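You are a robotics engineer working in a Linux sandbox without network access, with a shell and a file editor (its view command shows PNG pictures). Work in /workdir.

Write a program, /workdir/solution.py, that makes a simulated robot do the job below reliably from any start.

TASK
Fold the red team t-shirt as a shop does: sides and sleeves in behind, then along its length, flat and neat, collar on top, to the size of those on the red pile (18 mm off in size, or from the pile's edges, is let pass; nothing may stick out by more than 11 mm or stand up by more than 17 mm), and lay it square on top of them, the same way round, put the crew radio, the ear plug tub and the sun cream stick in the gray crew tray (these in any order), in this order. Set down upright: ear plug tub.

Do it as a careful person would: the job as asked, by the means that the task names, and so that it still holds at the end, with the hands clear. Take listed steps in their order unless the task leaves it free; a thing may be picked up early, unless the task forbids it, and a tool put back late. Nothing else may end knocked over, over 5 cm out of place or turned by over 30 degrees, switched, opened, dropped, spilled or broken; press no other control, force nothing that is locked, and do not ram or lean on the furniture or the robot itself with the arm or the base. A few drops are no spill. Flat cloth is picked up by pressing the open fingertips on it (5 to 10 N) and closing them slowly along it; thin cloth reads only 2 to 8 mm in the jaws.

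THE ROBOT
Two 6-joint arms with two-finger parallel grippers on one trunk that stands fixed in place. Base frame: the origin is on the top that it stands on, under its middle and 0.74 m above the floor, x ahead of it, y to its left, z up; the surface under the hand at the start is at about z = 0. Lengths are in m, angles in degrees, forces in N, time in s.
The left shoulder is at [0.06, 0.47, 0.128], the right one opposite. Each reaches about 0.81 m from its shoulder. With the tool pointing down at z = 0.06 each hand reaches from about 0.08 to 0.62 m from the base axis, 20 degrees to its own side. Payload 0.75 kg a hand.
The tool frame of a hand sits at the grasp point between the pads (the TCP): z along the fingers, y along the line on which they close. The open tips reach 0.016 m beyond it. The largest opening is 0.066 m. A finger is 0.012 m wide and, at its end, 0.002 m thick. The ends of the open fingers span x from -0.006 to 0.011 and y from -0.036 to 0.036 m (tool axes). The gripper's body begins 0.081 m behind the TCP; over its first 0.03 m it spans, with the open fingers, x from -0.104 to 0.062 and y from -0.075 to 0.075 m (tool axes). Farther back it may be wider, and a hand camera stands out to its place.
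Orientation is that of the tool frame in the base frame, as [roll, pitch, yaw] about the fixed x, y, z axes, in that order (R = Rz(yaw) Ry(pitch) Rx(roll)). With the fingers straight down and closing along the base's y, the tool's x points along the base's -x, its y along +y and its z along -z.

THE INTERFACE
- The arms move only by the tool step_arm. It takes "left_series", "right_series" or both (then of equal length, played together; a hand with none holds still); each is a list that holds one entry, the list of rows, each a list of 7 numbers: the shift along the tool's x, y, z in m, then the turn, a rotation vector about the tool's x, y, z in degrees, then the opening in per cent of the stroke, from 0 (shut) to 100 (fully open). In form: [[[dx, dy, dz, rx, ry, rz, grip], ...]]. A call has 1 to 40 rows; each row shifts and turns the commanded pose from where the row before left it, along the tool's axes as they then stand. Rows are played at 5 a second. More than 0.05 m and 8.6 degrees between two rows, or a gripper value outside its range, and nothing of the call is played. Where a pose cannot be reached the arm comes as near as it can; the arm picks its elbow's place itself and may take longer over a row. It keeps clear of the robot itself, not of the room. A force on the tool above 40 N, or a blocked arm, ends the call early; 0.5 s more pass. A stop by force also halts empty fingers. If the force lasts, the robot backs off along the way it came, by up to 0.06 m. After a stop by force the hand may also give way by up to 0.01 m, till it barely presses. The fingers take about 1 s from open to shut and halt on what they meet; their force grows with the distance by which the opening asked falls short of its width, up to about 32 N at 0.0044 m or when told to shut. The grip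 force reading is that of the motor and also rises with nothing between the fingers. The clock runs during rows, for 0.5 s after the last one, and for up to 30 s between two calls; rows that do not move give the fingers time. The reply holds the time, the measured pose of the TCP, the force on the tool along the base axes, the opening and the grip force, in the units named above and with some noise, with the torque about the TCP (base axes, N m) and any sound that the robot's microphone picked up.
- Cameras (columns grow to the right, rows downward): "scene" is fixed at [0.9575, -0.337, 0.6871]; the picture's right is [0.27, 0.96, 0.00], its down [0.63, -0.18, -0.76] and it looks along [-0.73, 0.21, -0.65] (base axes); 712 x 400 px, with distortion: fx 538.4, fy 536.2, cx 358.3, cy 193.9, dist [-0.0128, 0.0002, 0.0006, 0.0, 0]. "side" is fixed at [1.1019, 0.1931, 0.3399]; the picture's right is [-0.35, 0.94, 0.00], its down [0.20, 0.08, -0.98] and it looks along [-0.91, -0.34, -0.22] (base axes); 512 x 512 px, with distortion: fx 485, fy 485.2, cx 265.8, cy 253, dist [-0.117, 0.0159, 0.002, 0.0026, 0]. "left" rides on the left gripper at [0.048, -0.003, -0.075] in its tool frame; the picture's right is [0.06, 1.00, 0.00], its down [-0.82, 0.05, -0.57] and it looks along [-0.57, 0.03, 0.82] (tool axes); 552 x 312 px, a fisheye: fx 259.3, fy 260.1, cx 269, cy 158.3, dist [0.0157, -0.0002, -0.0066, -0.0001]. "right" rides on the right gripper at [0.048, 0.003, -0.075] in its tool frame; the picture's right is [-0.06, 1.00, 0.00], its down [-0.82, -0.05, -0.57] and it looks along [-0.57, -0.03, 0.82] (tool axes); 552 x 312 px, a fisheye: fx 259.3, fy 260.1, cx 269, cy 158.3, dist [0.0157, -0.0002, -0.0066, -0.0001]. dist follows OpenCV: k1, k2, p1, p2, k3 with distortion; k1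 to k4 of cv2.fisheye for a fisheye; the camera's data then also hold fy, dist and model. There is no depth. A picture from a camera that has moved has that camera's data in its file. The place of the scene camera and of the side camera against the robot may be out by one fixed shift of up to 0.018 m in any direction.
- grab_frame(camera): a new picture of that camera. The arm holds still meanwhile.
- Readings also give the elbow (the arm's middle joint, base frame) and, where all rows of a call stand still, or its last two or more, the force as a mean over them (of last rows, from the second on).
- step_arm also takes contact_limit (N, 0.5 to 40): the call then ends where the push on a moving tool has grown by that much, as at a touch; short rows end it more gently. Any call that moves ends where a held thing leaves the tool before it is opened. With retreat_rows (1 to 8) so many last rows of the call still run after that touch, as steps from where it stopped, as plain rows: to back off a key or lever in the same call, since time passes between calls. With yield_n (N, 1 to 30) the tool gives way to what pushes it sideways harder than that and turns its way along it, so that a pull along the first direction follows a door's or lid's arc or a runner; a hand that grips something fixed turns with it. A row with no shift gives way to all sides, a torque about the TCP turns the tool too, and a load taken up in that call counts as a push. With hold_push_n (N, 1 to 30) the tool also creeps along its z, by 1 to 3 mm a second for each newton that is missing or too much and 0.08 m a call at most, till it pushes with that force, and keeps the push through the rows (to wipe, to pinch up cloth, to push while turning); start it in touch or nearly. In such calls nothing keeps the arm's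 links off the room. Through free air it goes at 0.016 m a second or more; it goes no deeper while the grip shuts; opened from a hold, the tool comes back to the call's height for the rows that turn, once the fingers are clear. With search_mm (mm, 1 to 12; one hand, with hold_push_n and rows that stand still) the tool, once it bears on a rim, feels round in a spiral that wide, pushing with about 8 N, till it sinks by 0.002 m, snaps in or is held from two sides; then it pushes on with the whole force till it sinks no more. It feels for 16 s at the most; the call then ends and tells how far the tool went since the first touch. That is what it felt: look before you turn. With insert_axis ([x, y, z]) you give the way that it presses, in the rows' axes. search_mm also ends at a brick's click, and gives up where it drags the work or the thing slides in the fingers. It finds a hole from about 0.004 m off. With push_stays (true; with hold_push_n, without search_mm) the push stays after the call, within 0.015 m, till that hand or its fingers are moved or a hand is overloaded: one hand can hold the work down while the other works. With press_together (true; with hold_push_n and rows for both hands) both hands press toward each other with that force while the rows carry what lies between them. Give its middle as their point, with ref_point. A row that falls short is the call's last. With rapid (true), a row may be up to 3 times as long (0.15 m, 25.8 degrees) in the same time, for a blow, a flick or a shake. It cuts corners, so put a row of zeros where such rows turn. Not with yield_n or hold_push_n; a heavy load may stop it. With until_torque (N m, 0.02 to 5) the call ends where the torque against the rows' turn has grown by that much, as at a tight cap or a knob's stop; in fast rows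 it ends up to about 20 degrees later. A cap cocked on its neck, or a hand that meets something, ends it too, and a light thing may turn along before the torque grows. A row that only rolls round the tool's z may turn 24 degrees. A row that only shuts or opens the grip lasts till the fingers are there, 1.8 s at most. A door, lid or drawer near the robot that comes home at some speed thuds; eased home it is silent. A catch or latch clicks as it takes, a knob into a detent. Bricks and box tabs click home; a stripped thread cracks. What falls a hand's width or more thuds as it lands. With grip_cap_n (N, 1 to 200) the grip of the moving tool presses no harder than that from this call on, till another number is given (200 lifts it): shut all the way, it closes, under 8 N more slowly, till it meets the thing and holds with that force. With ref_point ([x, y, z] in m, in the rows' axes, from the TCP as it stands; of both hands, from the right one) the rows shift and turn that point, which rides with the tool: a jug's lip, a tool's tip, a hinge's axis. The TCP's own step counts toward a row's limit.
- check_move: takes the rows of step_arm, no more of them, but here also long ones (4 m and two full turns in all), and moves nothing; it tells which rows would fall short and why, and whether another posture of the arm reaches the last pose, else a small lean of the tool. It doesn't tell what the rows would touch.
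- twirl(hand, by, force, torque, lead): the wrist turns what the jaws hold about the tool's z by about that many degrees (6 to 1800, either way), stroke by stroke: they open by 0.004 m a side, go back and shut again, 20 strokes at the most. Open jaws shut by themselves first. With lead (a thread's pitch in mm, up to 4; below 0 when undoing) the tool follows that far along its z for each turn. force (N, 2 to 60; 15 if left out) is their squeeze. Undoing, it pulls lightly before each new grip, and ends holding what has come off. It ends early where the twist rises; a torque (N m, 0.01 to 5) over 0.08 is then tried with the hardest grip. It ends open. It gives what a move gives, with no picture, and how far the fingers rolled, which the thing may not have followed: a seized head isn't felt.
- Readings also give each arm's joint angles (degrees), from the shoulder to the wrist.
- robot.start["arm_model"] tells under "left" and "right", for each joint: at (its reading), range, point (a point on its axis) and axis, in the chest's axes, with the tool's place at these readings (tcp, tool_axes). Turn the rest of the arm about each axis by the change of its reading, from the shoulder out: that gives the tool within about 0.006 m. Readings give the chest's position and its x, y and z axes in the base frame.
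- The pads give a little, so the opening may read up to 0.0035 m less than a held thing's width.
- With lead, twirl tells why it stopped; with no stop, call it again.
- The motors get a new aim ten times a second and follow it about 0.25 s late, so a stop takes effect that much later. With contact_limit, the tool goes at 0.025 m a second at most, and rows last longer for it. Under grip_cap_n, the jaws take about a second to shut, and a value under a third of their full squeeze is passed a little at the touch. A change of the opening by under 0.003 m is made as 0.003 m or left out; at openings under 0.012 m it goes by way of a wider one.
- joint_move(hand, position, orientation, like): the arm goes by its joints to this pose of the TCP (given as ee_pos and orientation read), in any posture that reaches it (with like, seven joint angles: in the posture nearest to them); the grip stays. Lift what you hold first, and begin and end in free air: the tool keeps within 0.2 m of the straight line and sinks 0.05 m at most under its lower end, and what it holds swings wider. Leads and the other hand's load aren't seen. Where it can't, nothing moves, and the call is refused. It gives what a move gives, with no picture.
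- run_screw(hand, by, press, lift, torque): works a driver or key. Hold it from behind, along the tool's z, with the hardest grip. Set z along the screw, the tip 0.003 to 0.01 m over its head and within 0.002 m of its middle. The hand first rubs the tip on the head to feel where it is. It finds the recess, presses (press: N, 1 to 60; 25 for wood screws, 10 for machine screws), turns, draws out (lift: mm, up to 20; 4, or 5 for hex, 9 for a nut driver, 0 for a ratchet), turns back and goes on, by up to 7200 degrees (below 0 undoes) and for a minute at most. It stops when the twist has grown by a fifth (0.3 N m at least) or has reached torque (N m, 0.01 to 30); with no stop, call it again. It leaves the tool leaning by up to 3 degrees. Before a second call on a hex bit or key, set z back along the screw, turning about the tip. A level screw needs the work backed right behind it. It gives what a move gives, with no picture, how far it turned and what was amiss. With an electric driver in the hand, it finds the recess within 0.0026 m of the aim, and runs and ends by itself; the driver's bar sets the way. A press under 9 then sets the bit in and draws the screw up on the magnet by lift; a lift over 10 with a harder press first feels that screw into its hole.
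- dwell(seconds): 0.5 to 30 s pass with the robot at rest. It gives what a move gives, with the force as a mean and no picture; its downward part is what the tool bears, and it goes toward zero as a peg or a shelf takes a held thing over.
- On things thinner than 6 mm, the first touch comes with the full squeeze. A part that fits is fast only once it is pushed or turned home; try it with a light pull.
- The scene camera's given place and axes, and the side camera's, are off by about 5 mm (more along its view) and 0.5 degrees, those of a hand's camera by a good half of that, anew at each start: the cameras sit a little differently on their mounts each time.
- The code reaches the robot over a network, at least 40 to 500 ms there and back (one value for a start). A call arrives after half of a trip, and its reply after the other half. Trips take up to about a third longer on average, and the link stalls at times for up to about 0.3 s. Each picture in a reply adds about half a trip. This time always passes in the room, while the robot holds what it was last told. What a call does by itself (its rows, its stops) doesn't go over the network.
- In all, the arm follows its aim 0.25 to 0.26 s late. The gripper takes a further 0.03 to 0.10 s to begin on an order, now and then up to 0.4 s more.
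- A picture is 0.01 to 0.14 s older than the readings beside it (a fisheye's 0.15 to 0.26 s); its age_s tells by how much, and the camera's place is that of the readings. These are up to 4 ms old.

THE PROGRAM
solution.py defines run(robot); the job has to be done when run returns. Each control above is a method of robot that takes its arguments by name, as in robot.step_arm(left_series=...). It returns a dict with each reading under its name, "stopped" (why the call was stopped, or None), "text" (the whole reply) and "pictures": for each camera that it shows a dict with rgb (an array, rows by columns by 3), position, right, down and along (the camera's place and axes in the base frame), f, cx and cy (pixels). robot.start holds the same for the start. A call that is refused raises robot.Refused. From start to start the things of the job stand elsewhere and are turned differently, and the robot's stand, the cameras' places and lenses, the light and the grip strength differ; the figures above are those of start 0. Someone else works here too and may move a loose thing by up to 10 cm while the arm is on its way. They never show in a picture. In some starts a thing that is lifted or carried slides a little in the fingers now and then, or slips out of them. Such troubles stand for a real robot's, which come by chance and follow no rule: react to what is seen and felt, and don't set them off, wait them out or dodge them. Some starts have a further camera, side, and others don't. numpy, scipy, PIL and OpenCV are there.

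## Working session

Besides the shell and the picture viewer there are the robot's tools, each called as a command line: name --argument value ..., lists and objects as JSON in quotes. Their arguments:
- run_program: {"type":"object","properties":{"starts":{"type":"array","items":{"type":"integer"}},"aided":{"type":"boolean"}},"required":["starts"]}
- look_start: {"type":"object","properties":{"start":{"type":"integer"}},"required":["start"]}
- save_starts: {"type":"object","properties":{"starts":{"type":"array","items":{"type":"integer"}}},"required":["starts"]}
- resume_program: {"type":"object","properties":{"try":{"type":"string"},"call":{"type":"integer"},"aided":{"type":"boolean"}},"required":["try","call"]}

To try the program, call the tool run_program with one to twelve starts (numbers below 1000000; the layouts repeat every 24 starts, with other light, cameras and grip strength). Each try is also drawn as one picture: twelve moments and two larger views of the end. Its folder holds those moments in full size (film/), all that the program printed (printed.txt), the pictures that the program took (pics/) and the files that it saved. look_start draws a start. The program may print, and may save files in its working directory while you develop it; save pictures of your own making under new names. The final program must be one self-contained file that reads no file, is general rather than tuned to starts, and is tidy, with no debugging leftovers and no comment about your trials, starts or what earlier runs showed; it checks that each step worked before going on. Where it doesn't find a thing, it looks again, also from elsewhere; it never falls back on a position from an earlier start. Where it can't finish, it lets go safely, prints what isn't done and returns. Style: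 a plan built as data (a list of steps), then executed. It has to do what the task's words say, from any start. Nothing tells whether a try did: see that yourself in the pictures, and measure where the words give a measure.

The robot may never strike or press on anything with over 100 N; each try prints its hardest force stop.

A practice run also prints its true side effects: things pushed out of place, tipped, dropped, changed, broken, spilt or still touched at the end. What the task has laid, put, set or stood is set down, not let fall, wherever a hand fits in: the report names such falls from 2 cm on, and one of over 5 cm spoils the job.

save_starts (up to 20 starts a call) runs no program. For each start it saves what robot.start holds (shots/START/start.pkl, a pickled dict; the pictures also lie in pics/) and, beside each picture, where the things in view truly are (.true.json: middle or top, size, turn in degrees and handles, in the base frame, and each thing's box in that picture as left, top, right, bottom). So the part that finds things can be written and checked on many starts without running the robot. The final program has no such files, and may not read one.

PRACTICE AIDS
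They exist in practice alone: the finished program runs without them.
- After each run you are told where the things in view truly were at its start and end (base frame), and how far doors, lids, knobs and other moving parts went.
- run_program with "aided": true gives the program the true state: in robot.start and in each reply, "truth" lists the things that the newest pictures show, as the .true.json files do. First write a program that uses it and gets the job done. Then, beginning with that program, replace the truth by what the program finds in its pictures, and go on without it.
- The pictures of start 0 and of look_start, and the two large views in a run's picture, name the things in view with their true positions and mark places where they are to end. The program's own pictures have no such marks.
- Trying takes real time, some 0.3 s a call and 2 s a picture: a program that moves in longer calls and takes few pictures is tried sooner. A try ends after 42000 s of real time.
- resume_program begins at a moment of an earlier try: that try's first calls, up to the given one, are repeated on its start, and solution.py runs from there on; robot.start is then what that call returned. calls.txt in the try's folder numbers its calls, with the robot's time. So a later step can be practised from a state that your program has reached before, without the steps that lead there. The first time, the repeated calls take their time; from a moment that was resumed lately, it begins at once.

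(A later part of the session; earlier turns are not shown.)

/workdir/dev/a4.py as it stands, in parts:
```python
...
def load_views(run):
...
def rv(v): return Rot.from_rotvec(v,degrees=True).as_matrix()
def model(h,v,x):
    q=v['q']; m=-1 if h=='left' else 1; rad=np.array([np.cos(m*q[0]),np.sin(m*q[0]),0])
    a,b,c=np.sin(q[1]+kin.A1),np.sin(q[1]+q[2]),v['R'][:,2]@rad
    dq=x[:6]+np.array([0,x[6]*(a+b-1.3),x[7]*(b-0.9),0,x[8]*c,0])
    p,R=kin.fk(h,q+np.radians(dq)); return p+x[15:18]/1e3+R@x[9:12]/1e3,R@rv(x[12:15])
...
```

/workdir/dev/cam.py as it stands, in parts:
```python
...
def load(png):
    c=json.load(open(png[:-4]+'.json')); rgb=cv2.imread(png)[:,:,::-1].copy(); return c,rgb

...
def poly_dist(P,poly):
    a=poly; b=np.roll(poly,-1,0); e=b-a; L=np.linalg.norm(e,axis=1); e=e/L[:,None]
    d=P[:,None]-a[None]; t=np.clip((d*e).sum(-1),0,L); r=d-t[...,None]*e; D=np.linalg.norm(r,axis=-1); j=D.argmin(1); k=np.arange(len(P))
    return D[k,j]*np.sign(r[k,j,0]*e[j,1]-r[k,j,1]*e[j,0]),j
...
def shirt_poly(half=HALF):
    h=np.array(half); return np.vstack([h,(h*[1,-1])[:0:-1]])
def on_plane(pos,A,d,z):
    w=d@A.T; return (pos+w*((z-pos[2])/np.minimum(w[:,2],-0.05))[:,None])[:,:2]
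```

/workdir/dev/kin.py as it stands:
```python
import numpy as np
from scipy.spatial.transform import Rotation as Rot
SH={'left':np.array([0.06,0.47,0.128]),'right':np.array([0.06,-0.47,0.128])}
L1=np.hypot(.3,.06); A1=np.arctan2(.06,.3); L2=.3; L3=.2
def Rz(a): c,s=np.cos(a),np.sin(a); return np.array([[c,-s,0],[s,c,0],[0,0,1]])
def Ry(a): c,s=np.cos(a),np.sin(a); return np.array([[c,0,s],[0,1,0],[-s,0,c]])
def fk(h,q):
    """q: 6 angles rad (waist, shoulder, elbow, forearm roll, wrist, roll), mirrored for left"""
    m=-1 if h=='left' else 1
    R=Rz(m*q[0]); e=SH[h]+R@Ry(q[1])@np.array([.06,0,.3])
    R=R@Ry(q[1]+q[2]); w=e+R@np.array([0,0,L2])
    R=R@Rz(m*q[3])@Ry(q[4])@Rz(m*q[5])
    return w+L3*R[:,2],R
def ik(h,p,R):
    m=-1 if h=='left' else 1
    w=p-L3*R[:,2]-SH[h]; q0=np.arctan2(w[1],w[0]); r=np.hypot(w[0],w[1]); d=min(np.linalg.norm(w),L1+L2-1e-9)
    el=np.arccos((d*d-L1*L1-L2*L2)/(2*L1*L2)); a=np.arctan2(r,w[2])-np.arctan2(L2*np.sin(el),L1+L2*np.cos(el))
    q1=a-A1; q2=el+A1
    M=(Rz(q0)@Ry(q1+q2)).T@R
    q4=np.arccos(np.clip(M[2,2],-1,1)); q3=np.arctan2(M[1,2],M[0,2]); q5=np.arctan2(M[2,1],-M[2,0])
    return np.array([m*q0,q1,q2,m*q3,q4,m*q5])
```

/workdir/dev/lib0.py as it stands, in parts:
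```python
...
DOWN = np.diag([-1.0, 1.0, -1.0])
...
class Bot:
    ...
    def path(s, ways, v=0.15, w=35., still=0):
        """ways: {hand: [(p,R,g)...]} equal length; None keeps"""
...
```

View /workdir/view/m.png

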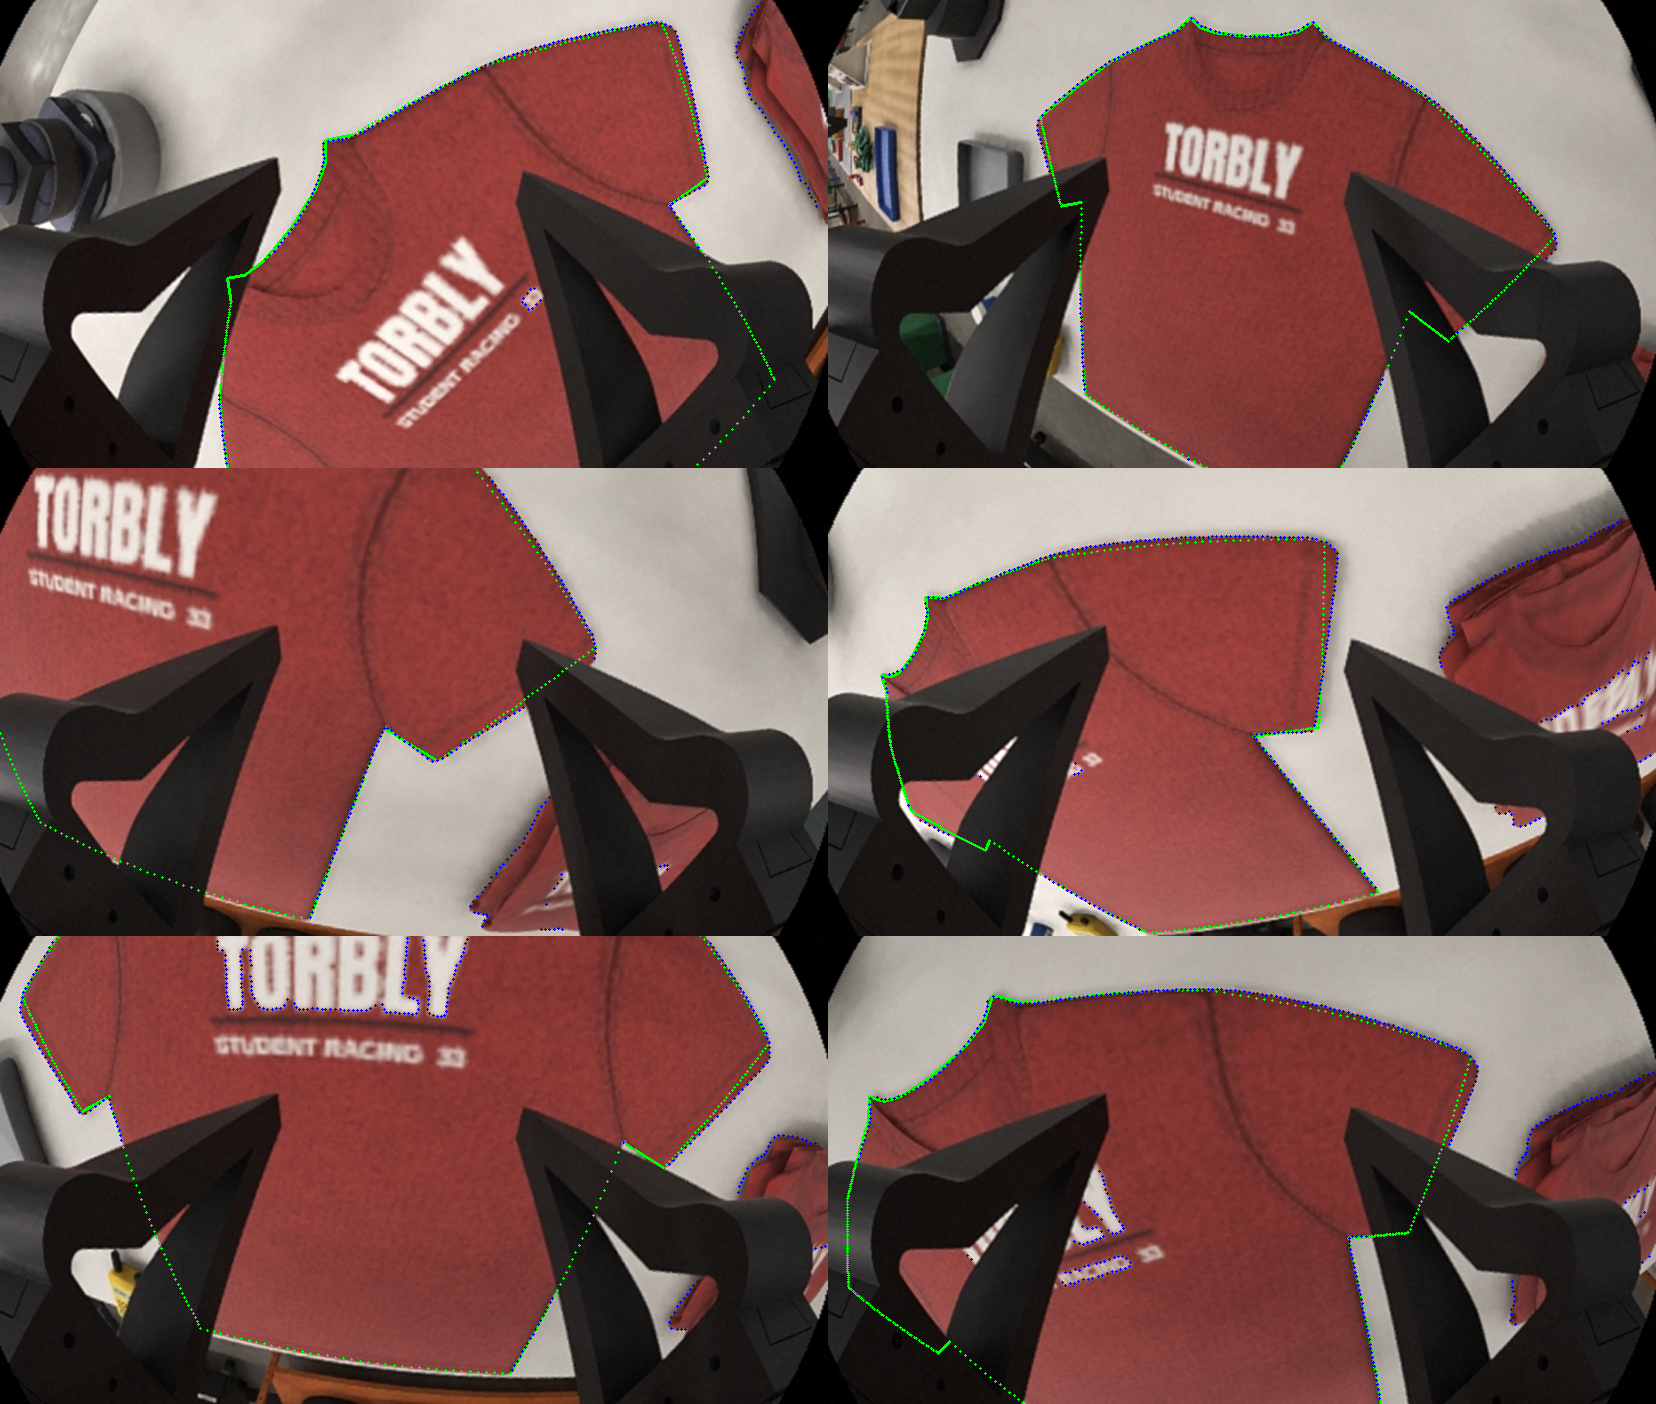

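```bash
cd /workdir; cat > dev/a6.py <<'EOF'
import sys; sys.path.insert(0,'dev')
from a4 import *
import cam
np.set_printoptions(linewidth=200,suppress=True,precision=1)
runs=['007_start15','007_start10','007_start2']
data=[(run,h,V[h],o) for run in runs for V,o,st in [load_views(run)] for h in V]
half=np.array([(0.016,0),(0.014,0.03),(0.009,0.047),(0,0.058),(0.011,0.071),(0.044,0.153),(0.114,0.281),(0.220,0.222),(0.206,0.182),(0.5,0.182)])
Z=0.003
def assoc(v,p,R,o,poly):
    P=on_plane(p+R@v['cp'],R,v['d'],Z)-o; return poly_dist(P,poly)[1]
def rs(v,p,R,o,poly,j):
    pos=p+R@v['cp']; Q=np.c_[poly+o,np.full(len(poly),Z)]-pos; n=np.cross(Q,np.roll(Q,-1,0)); n/=np.linalg.norm(n,axis=1)[:,None]
    return ((v['d']@R.T)*n[j]).sum(1)*260
pri=np.r_[[3]*6,[2]*3,[3]*3,[0.5]*3,[2]*3]
X=[np.zeros(18) for _ in data]
for it,sc in enumerate((8,4,2,1,1,.7,.7,.7,.7,.7)):
    poly=shirt_poly(half); J=[]
    for k,(run,h,V,o) in enumerate(data):
        js=[assoc(v,*model(h,v,X[k]),o,poly) for v in V]
        f=lambda x: np.r_[np.concatenate([rs(v,*model(h,v,x),o,poly,j) for v,j in zip(V,js)]),x/pri]
        X[k]=least_squares(f,X[k],loss='cauchy',f_scale=sc,max_nfev=6).x
        J.append([(v,*model(h,v,X[k]),o,j) for v,j in zip(V,js)])
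    if it>2:
        def g(y):
            hh=half+np.r_[y,0,0].reshape(-1,2)/1e3; hh[0]=half[0]; hh[-2,1]=hh[-1,1]; pl=shirt_poly(hh)
            return np.r_[np.concatenate([rs(v,p,R,o,pl,j) for a in J for v,p,R,o,j in a]),y]
        y=least_squares(g,np.zeros(half.size-2),loss='cauchy',f_scale=sc,max_nfev=6).x
        hh=half+np.r_[y,0,0].reshape(-1,2)/1e3; hh[0]=half[0]; hh[-2,1]=hh[-1,1]; half=hh
print(np.round(half,4).tolist()); poly=shirt_poly(half)
for k,(run,h,V,o) in enumerate(data):
    x=X[k]; js=[assoc(v,*model(h,v,x),o,poly) for v in V]
    r=np.concatenate([rs(v,*model(h,v,x),o,poly,j) for v,j in zip(V,js)])
    print(run,h,'med',np.median(np.abs(r)).round(2),'dq',x[:6],'flex',x[6:9],'cam',x[9:12],x[12:15],'base',x[15:])
    Y=[]
    for v,j in zip(V,js):
        p,R=model(h,v,x); f=lambda y: np.r_[rs(v,p+y[:3]/1e3,R@rv(y[3:]),o,poly,j),y[:3]/3,y[3:]/1]
        y=least_squares(f,np.zeros(6),loss='cauchy',f_scale=.7).x; Y.append(np.r_[y,(p-v['p'])*1e3])
        if k==0: print('   ',len(j),np.median(np.abs(f(y*0))).round(2),np.median(np.abs(f(y))).round(2),np.degrees(v['q']).round().astype(int),'dp',(p-v['p'])*1e3,'rest',y[:3],y[3:])
    print('    rest rms',np.sqrt(np.mean(np.square(Y),0))[:6].round(2),'mean dp',np.mean(Y,0)[6:],'sd',np.std(Y,0)[6:])
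EOF
time python3 dev/a6.py
```

```text
[[0.016, 0.0], [0.0135, 0.0251], [0.0071, 0.0468], [-0.002, 0.0572], [0.0108, 0.0708], [0.0483, 0.1686], [0.1177, 0.2852], [0.2217, 0.2197], [0.2046, 0.182], [0.5, 0.182]]
007_start15 left med 0.21 dq [-0.6  0.  -0.5  1.6 -2.2 -0.5] flex [ 0.   0.2 -0.2] cam [ 2.1  2.  -3.6] [ 0.1 -0.2  0. ] base [-10.7  -0.4  -2.7]
    109 0.43 0.11 [ 34   1 115  -1  65  34] dp [-4.9 -4.9  3. ] rest [-2.1  1.1  6.7] [-0.1  0.4 -0. ]
    152 0.08 0.07 [ 53  19  67  16 103  32] dp [-5.7 -5.2  3.4] rest [-0.2  0.2 -0.4] [ 0.1 -0.1 -0. ]
    88 0.14 0.04 [37 13 96 19 50 27] dp [-3.  -0.6  5.9] rest [-1.1  0.9 -0.3] [ 0.2  0.  -0.2]
    155 0.19 0.11 [61 41 44  0 96 20] dp [-6.1 -4.9  2.9] rest [0.5 0.4 0.7] [0.1 0.1 0.1]
    143 0.23 0.1 [42 31 67  2 88 42] dp [-5.4 -4.7  2.6] rest [-1.2  0.7 -0.5] [0.2 0.1 0. ]
    143 0.17 0.14 [ 67  17  86   4 100  13] dp [-7.2 -7.5  0.7] rest [-0.4  1.1 -0.5] [ 0.1 -0.4 -0. ]
    111 0.24 0.09 [ 43   9 104   0  67  43] dp [-5.8 -5.7  3. ] rest [-0.2 -0.3  0.5] [ 0.   0.2 -0.1]
    118 0.09 0.09 [33 16 93  5 74 44] dp [-4.4 -4.5  3.2] rest [ 1.2 -0.2  1.5] [-0.2  0.7 -0.2]
    129 0.12 0.05 [23 12 75 13 85 23] dp [-4.3 -1.2  4.8] rest [-0.  -0.5  0.3] [-0.   0.  -0.1]
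    156 0.25 0.29 [ 69  -8 103  -1  85  84] dp [-11.6  -8.4   3.2] rest [-0.1 -0.9 -0.8] [-0.1 -0.2  0. ]
    171 0.2 0.12 [ 40  -7 106  33  80  35] dp [-3.5 -3.8  5.3] rest [ 0.8 -1.2  1.1] [-0.3  0.1 -0.1]
    98 0.24 0.1 [ 38  -2 107  -1  75  32] dp [-5.9 -5.2  3.1] rest [-1.6 -1.9  5.5] [-0.8  0.1 -0. ]
    123 0.09 0.05 [ 30  25  53   0 102  29] dp [-5.3 -2.6  3. ] rest [-0.3 -0.1 -0. ] [-0.   0.  -0.1]
    102 0.22 0.12 [ 53  -2 116  -1  68  68] dp [-8.3 -8.1  2.8] rest [ 0.4  0.5 -0.3] [ 0.2  0.2 -0.1]
    138 0.33 0.14 [ 58   6 105  23  58  47] dp [-4.5 -5.5  5.5] rest [-0.6 -0.8 -0.6] [-0.4 -0.   0.1]
    135 0.28 0.22 [ 51  31  49   0 100  50] dp [-7.  -4.8  3. ] rest [-0.1  0.6 -0.6] [0.1 0.  0. ]
    128 0.11 0.05 [ 41  25  58 -10  92  40] dp [-6.8 -4.   2.6] rest [-0.2  0.2  0.5] [-0.  0. -0.]
    195 0.26 0.17 [ 43 -18 131   1  65   6] dp [-5.1 -5.8  3.4] rest [-0.   0.7  0.7] [-0.  -0.1  0.1]
    93 0.13 0.07 [37 22 86  0 72 37] dp [-5.  -4.3  3. ] rest [-0.4  0.5 -0.1] [ 0.2  0.3 -0.1]
    80 0.29 0.1 [ 59  20  82 -19 101  52] dp [-9.2 -6.8 -1.5] rest [ 0.4  1.8 -0.7] [ 0.4 -0.2 -0.1]
    101 0.24 0.12 [57 15 89  2 75 56] dp [-7.5 -6.6  3.5] rest [-2.5  0.2 -1.3] [-0.  -0.5  0.2]
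    98 0.14 0.13 [64 21 80 -1 79 56] dp [-8.4 -6.8  3. ] rest [-1.1 -0.5 -1.1] [-0.2 -0.1  0.1]
    142 0.2 0.1 [ 33  33  46   1 122  34] dp [-4.8 -3.2  0.8] rest [2.8 0.2 0.1] [0.  0.6 0. ]
    91 0.23 0.09 [43 29 77  7 74 24] dp [-4.  -4.   3.4] rest [-4.  -5.   3.6] [-1.2  0.2 -0. ]
    118 0.16 0.09 [ 42   6 103   0  72  41] dp [-5.9 -5.6  3. ] rest [-0.1 -0.6  2. ] [-0.2  0.2 -0.1]
    204 0.18 0.15 [ 60   1 114  -1  73  36] dp [-8.  -7.7  2.1] rest [-0.5  0.7 -0.4] [ 0.2 -0.4  0. ]
    rest rms [1.3 1.3 2.  0.3 0.3 0.1] mean dp [-6.1 -5.1  3. ] sd [1.9 1.9 1.5]
007_start15 right med 0.25 dq [ 0.7  0.   0.1 -2.4 -0.8 -2.2] flex [ 0.2  0.6 -0.1] cam [-1.7  1.1  0.1] [ 0. -0. -0.] base [-4.1  1.6 -0.7]
    rest rms [1.6 1.9 0.8 0.5 0.2 0.3] mean dp [ 0.4  3.8 -1.2] sd [1.2 1.5 0.9]
007_start10 left med 0.25 dq [-0.8  0.1 -0.6  2.2 -0.6 -5.4] flex [ 0.1 -0.3 -0.1] cam [ 0.9 -1.6 -4.3] [ 0.2 -0.5  0. ] base [-5.2 -0.3 -1.3]
    rest rms [1.1 1.  1.2 0.1 0.4 0.1] mean dp [-3.8 -5.9  5.7] sd [1.7 1.4 1.8]
007_start10 right med 0.24 dq [ 0.5 -0.  -0.  -1.5 -1.   1.3] flex [ 0.  -0.1  0.1] cam [-3.8  2.4  0.9] [-0.1  0.   0. ] base [-6.6  2.2  1.1]
    rest rms [0.8 1.2 1.3 0.3 0.3 0.2] mean dp [-0.7  7.5  1. ] sd [1.6 1.6 1.2]
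007_start2 left med 0.32 dq [-0.   0.4 -0.8  0.2  0.7  2. ] flex [-0.2 -0.3 -0.2] cam [-1.6  0.5 -0.9] [ 0.4  0.4 -0. ] base [-3.5 -0.9 -0.4]
    rest rms [1.1 1.2 0.9 0.2 0.4 0.1] mean dp [-1.4 -1.9  2. ] sd [0.5 0.7 0.2]
007_start2 right med 0.25 dq [ 0.  -0.1  0.1 -0.4 -1.6 -3.3] flex [ 0.   0.  -0.3] cam [ 0.2 -1.7 -4. ] [ 0.   0.1 -0. ] base [-6.2  2.3  0.2]
    rest rms [1.8 1.  1.9 0.4 0.3 0.2] mean dp [-2.6  4.3  4.6] sd [1.1 1.5 0.6]
real	0m27.281s
user	0m46.195s
sys	0m0.618s
```

```bash
cd /workdir; sed -e 's/^pri=.*/pri=np.r_[[3]*6,[0.3]*3,[2]*3,[0.5]*3,[0.01]*3]/' -e 's/hh=half+np.r_\[y,0,0\].reshape(-1,2)\/1e3; hh\[0\]=half\[0\];/hh=half+y.reshape(-1,2)\/1e3; hh[0,1]=0;/' -e 's/np.zeros(half.size-2)/np.zeros(half.size)/' -e 's/if k==0: print/if k==99: print/' -e 's/(8,4,2,1,1,.7,.7,.7,.7,.7)/(8,4,2,1,1)+(.7,)*35/' -e 's/^half=np.array.*/half=np.array([[0.016, 0.0], [0.0135, 0.0251], [0.0071, 0.0468], [-0.002, 0.0572], [0.0108, 0.0708], [0.0483, 0.1686], [0.1177, 0.2852], [0.2217, 0.2197], [0.2046, 0.182], [0.5, 0.182]])/' dev/a6.py > dev/a7.py; time python3 dev/a7.py
```

```text
[[0.0154, 0.0], [0.0134, 0.0241], [0.0067, 0.0469], [-0.0024, 0.0573], [0.0104, 0.0705], [0.0482, 0.1688], [0.1177, 0.2854], [0.2218, 0.2199], [0.2046, 0.182], [0.5015, 0.182]]
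007_start15 left med 0.2 dq [-0.6  0.2 -0.4  1.5 -2.4 -0.5] flex [-0.1  0.2 -0. ] cam [ 2.2  1.8 -2.2] [ 0.1 -0.2  0. ] base [-11.1   0.   -0. ]
    rest rms [1.1 1.1 2.1 0.3 0.2 0.1] mean dp [-6.2 -5.3  3.3] sd [1.9 1.8 1.5]
007_start15 right med 0.28 dq [ 0.8  0.3 -0.3 -2.3 -0.8 -2.1] flex [-0.   0.3 -0.1] cam [-1.4  1.2 -0.1] [ 0.1 -0.1 -0. ] base [-3.7  0.   0. ]
    rest rms [1.6 2.1 1.  0.6 0.2 0.3] mean dp [ 0.6  3.7 -1. ] sd [1.4 1.5 0.9]
007_start10 left med 0.23 dq [-0.8  0.2 -0.6  2.2 -0.7 -5.5] flex [ 0.  -0.2 -0. ] cam [ 1.2 -1.9 -3.7] [ 0.1 -0.5  0. ] base [-5.3  0.  -0. ]
    rest rms [1.  0.8 1.3 0.1 0.4 0.1] mean dp [-3.9 -6.   6. ] sd [1.8 1.4 1.9]
007_start10 right med 0.23 dq [ 0.6 -0.  -0.2 -1.4 -1.   1.3] flex [-0.  -0.5 -0.1] cam [-3.7  2.6  0.2] [-0. -0.  0.] base [-6.2  1.2  0. ]
    rest rms [0.7 1.3 1.6 0.2 0.2 0.2] mean dp [-0.7  7.4  1.1] sd [1.8 1.6 1.2]
007_start2 left med 0.32 dq [ 0.   0.4 -0.8  0.2  0.6  2.1] flex [-0.3 -0.5 -0.1] cam [-1.3  0.  -0.5] [ 0.4  0.3 -0. ] base [-3.3 -0.   0. ]
    rest rms [1.  1.1 1.  0.3 0.4 0.1] mean dp [-1.6 -1.8  2.1] sd [0.6 0.6 0.2]
007_start2 right med 0.23 dq [ 0.1 -0.  -0.1 -0.3 -1.5 -3.3] flex [-0.1 -0.3 -0.2] cam [ 0.4 -1.5 -4. ] [ 0.1  0.  -0. ] base [-5.8  1.   0. ]
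    rest rms [1.4 0.9 2.1 0.4 0.3 0.2] mean dp [-2.6  4.1  4.7] sd [1.3 1.4 0.6]
real	1m23.893s
user	2m23.878s
sys	0m0.532s
```

```bash
cd /workdir
cat > dev/a8.py <<'EOF'
import sys; sys.path.insert(0,'dev')
from kin import *
import pickle
from scipy.optimize import least_squares
np.set_printoptions(linewidth=200,suppress=True,precision=3)
def pose(L,h): return np.array(L[h+'_ee_pos']),Rot.from_euler('xyz',L[h+'_orientation'],degrees=True).as_matrix()
def jac(h,q):
    p,R=fk(h,q); J=np.zeros((6,6))
    for j in range(6):
        d=np.zeros(6); d[j]=1e-5; p2,R2=fk(h,q+d); J[:3,j]=(p2-p)/1e-5; J[3:,j]=Rot.from_matrix(R2@R.T).as_rotvec()/1e-5
    return J
OFF={('15','left'):[0.37,0.14,4.53,-0.03,-0.76,-0.07],('15','right'):[-1.65,-0.43,4.52,0.31,-0.55,-0.05],('10','left'):[0.21,-1.08,5.02,-0.25,-0.89,-0.06],('10','right'):[-1.91,-0.34,5.45,0.46,-0.8,-0.1],('2','left'):[0.44,0.41,5.55,-0.27,-1.09,-0.05],('2','right'):[-1.79,0.31,4.41,0.,-0.61,-0.16]}
S=[]
for s in ('15','10','2'):
  log,st=pickle.load(open(f'runs/007_start{s}/log.pkl','rb'))
  for h in ('left','right'):
    rs=[r for r in log if r['h']==h]; p0,R0=pose(st,h); x=np.array(OFF[s,h])
    D=np.diag([-1.,1,-1])@R0.T
    Q=[];idx=[];M=[];T=[];prev=None
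    for r in rs:
        p=p0+x[:3]/1e3+D@(r['p']-p0); R=D@r['R']
        steps=[(p,R)] if prev is None else [(p+(prev[0]-p)*f,R@Rot.from_rotvec(Rot.from_matrix(R.T@prev[1]).as_rotvec()*f).as_matrix()) for f in ((0.3,0.1,0) if np.linalg.norm(p-prev[0])>0.02 else (0,))]
        for pp,RR in steps: Q.append(ik(h,pp,RR))
        idx.append(len(Q)-1); prev=(p,R); qm=ik(h,*pose(r['last'],h)); M.append(qm)
        F=r['last'].get(h+'_mean force') or r['last'][h+'_ft_force']
        T.append(jac(h,qm).T@np.r_[F,r['last'][h+'_wrist_torque']])
    Q=np.array(Q); M=np.array(M)
    S.append(dict(h=h,Q=Q,idx=idx,M=M,T=np.array(T),J=np.array([jac(h,q) for q in M]),JQ=np.array([jac(h,q) for q in Q])))
def terms(s):
    Q=s['Q']; a=np.sin(Q[:,1]+A1); b=np.sin(Q[:,1]+Q[:,2]); c=-s['JQ'][:,2,4]/L3; d=-s['JQ'][:,2,3]/L3
    zr=(-s['JQ'][:,2,2]-L2*b)/L3
    return a,b,zr,c,d
def predict(s,x,off):
    a,b,zr,c,d=terms(s); Q=s['Q']; z=0*a
    Q=Q+np.linalg.solve(s['JQ'],np.tile(np.r_[off[:3]/1e3,np.radians(off[3:])],(len(Q),1))[...,None])[...,0]
    sag=np.c_[z,x[0]*a+x[1]*b+x[2]*zr+x[3],x[4]*b+x[5]*zr+x[6],x[7]*d,x[8]*c+x[9],z]
    fr=np.abs(np.c_[z+x[10],x[11]+x[12]*np.abs(sag[:,1]),x[13]+x[14]*np.abs(sag[:,2]),z+x[15],z+x[16],z+x[17]])
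    aim=np.degrees(Q)+sag; st=aim[0]; out=[]
    for i in range(len(Q)): st=np.clip(st,aim[i]-fr[i],aim[i]+fr[i]); out.append(st)
    return np.radians(np.array(out)[s['idx']]),Q[s['idx']],np.radians(sag[s['idx']])
def res(y,show=False):
    out=[]
    for k,s in enumerate(S):
        q,qc,sag=predict(s,y[:18],y[18+6*k:24+6*k]); e=np.einsum('nij,nj->ni',s['J'],q-s['M'])[1:]*np.r_[[1e3]*3,[170]*3]; out.append(e.ravel())
        if show:
            E=qc+sag-s['M']; print(s['h'],y[18+6*k:24+6*k].round(1),'rms',np.sqrt((e**2).mean(0)).round(2),'k',np.array([np.polyfit(E[:,j],s['T'][:,j],1)[0] for j in range(6)]).round(1), 'corr',np.array([np.corrcoef(E[:,j],s['T'][:,j])[0,1] for j in range(6)]).round(2))
    return np.r_[np.concatenate(out),y[18:]*np.tile([1,1,1,10,10,10],6)]
y=np.r_[[.85,.85,.2,0,.33,.3,0,0,0,0,.07,.05,.5,.35,.1,.17,.17,.14],np.zeros(36)]
y=least_squares(res,y,loss='soft_l1',max_nfev=20).x; print(y[:18]); res(y,True)
EOF
time python3 dev/a8.py
```

```text
[ 0.795  0.625  0.179  0.156  1.396  0.206 -1.081  0.451  0.016 -0.018  0.075  0.121  0.521  0.287  0.317  0.133  0.189  0.145]
left [-0.5  0.2  0.3  0.  -0.2 -0.2] rms [0.93 1.03 1.06 0.48 0.51 0.44] k [ -15.4   20.8 -163.   -22.9  111.3   -0.8] corr [-0.14  0.28 -0.74 -0.54  0.47 -0.14]
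right [-0.1  0.3  0.3  0.1  0.1 -0. ] rms [0.96 0.89 1.07 0.5  0.4  0.39] k [   7.7   21.8 -153.2  -13.5   81.7   -0.8] corr [ 0.08  0.3  -0.72 -0.27  0.31 -0.11]
left [-0.5  0.5  0.7 -0.1 -0.1 -0.1] rms [1.15 1.02 1.04 0.45 0.51 0.51] k [ -11.6   20.3 -108.   -21.1   35.4   -0.1] corr [-0.13  0.25 -0.54 -0.44  0.16 -0.01]
right [ 0.9  0.4 -1.6 -0.1  0.  -0. ] rms [1.14 1.05 1.11 0.46 0.43 0.49] k [ -7.9  18.2 -96.  -10.   52.7  -0.5] corr [-0.1   0.29 -0.53 -0.25  0.26 -0.08]
left [-1.9  0.3 -1.3  0.1 -0.2 -0.5] rms [0.9  0.8  1.06 0.34 0.42 0.42] k [  -6.3    8.  -123.9  -25.3   93.9   -1.3] corr [-0.07  0.14 -0.63 -0.47  0.4  -0.23]
right [ 1.  -0.5 -0.3 -0.1 -0.1 -0.1] rms [0.87 0.73 0.91 0.43 0.32 0.46] k [   8.4   13.2 -188.1  -25.5   85.7   -1.1] corr [ 0.09  0.21 -0.73 -0.44  0.31 -0.19]
real	0m5.775s
user	0m6.915s
sys	0m0.155s
```

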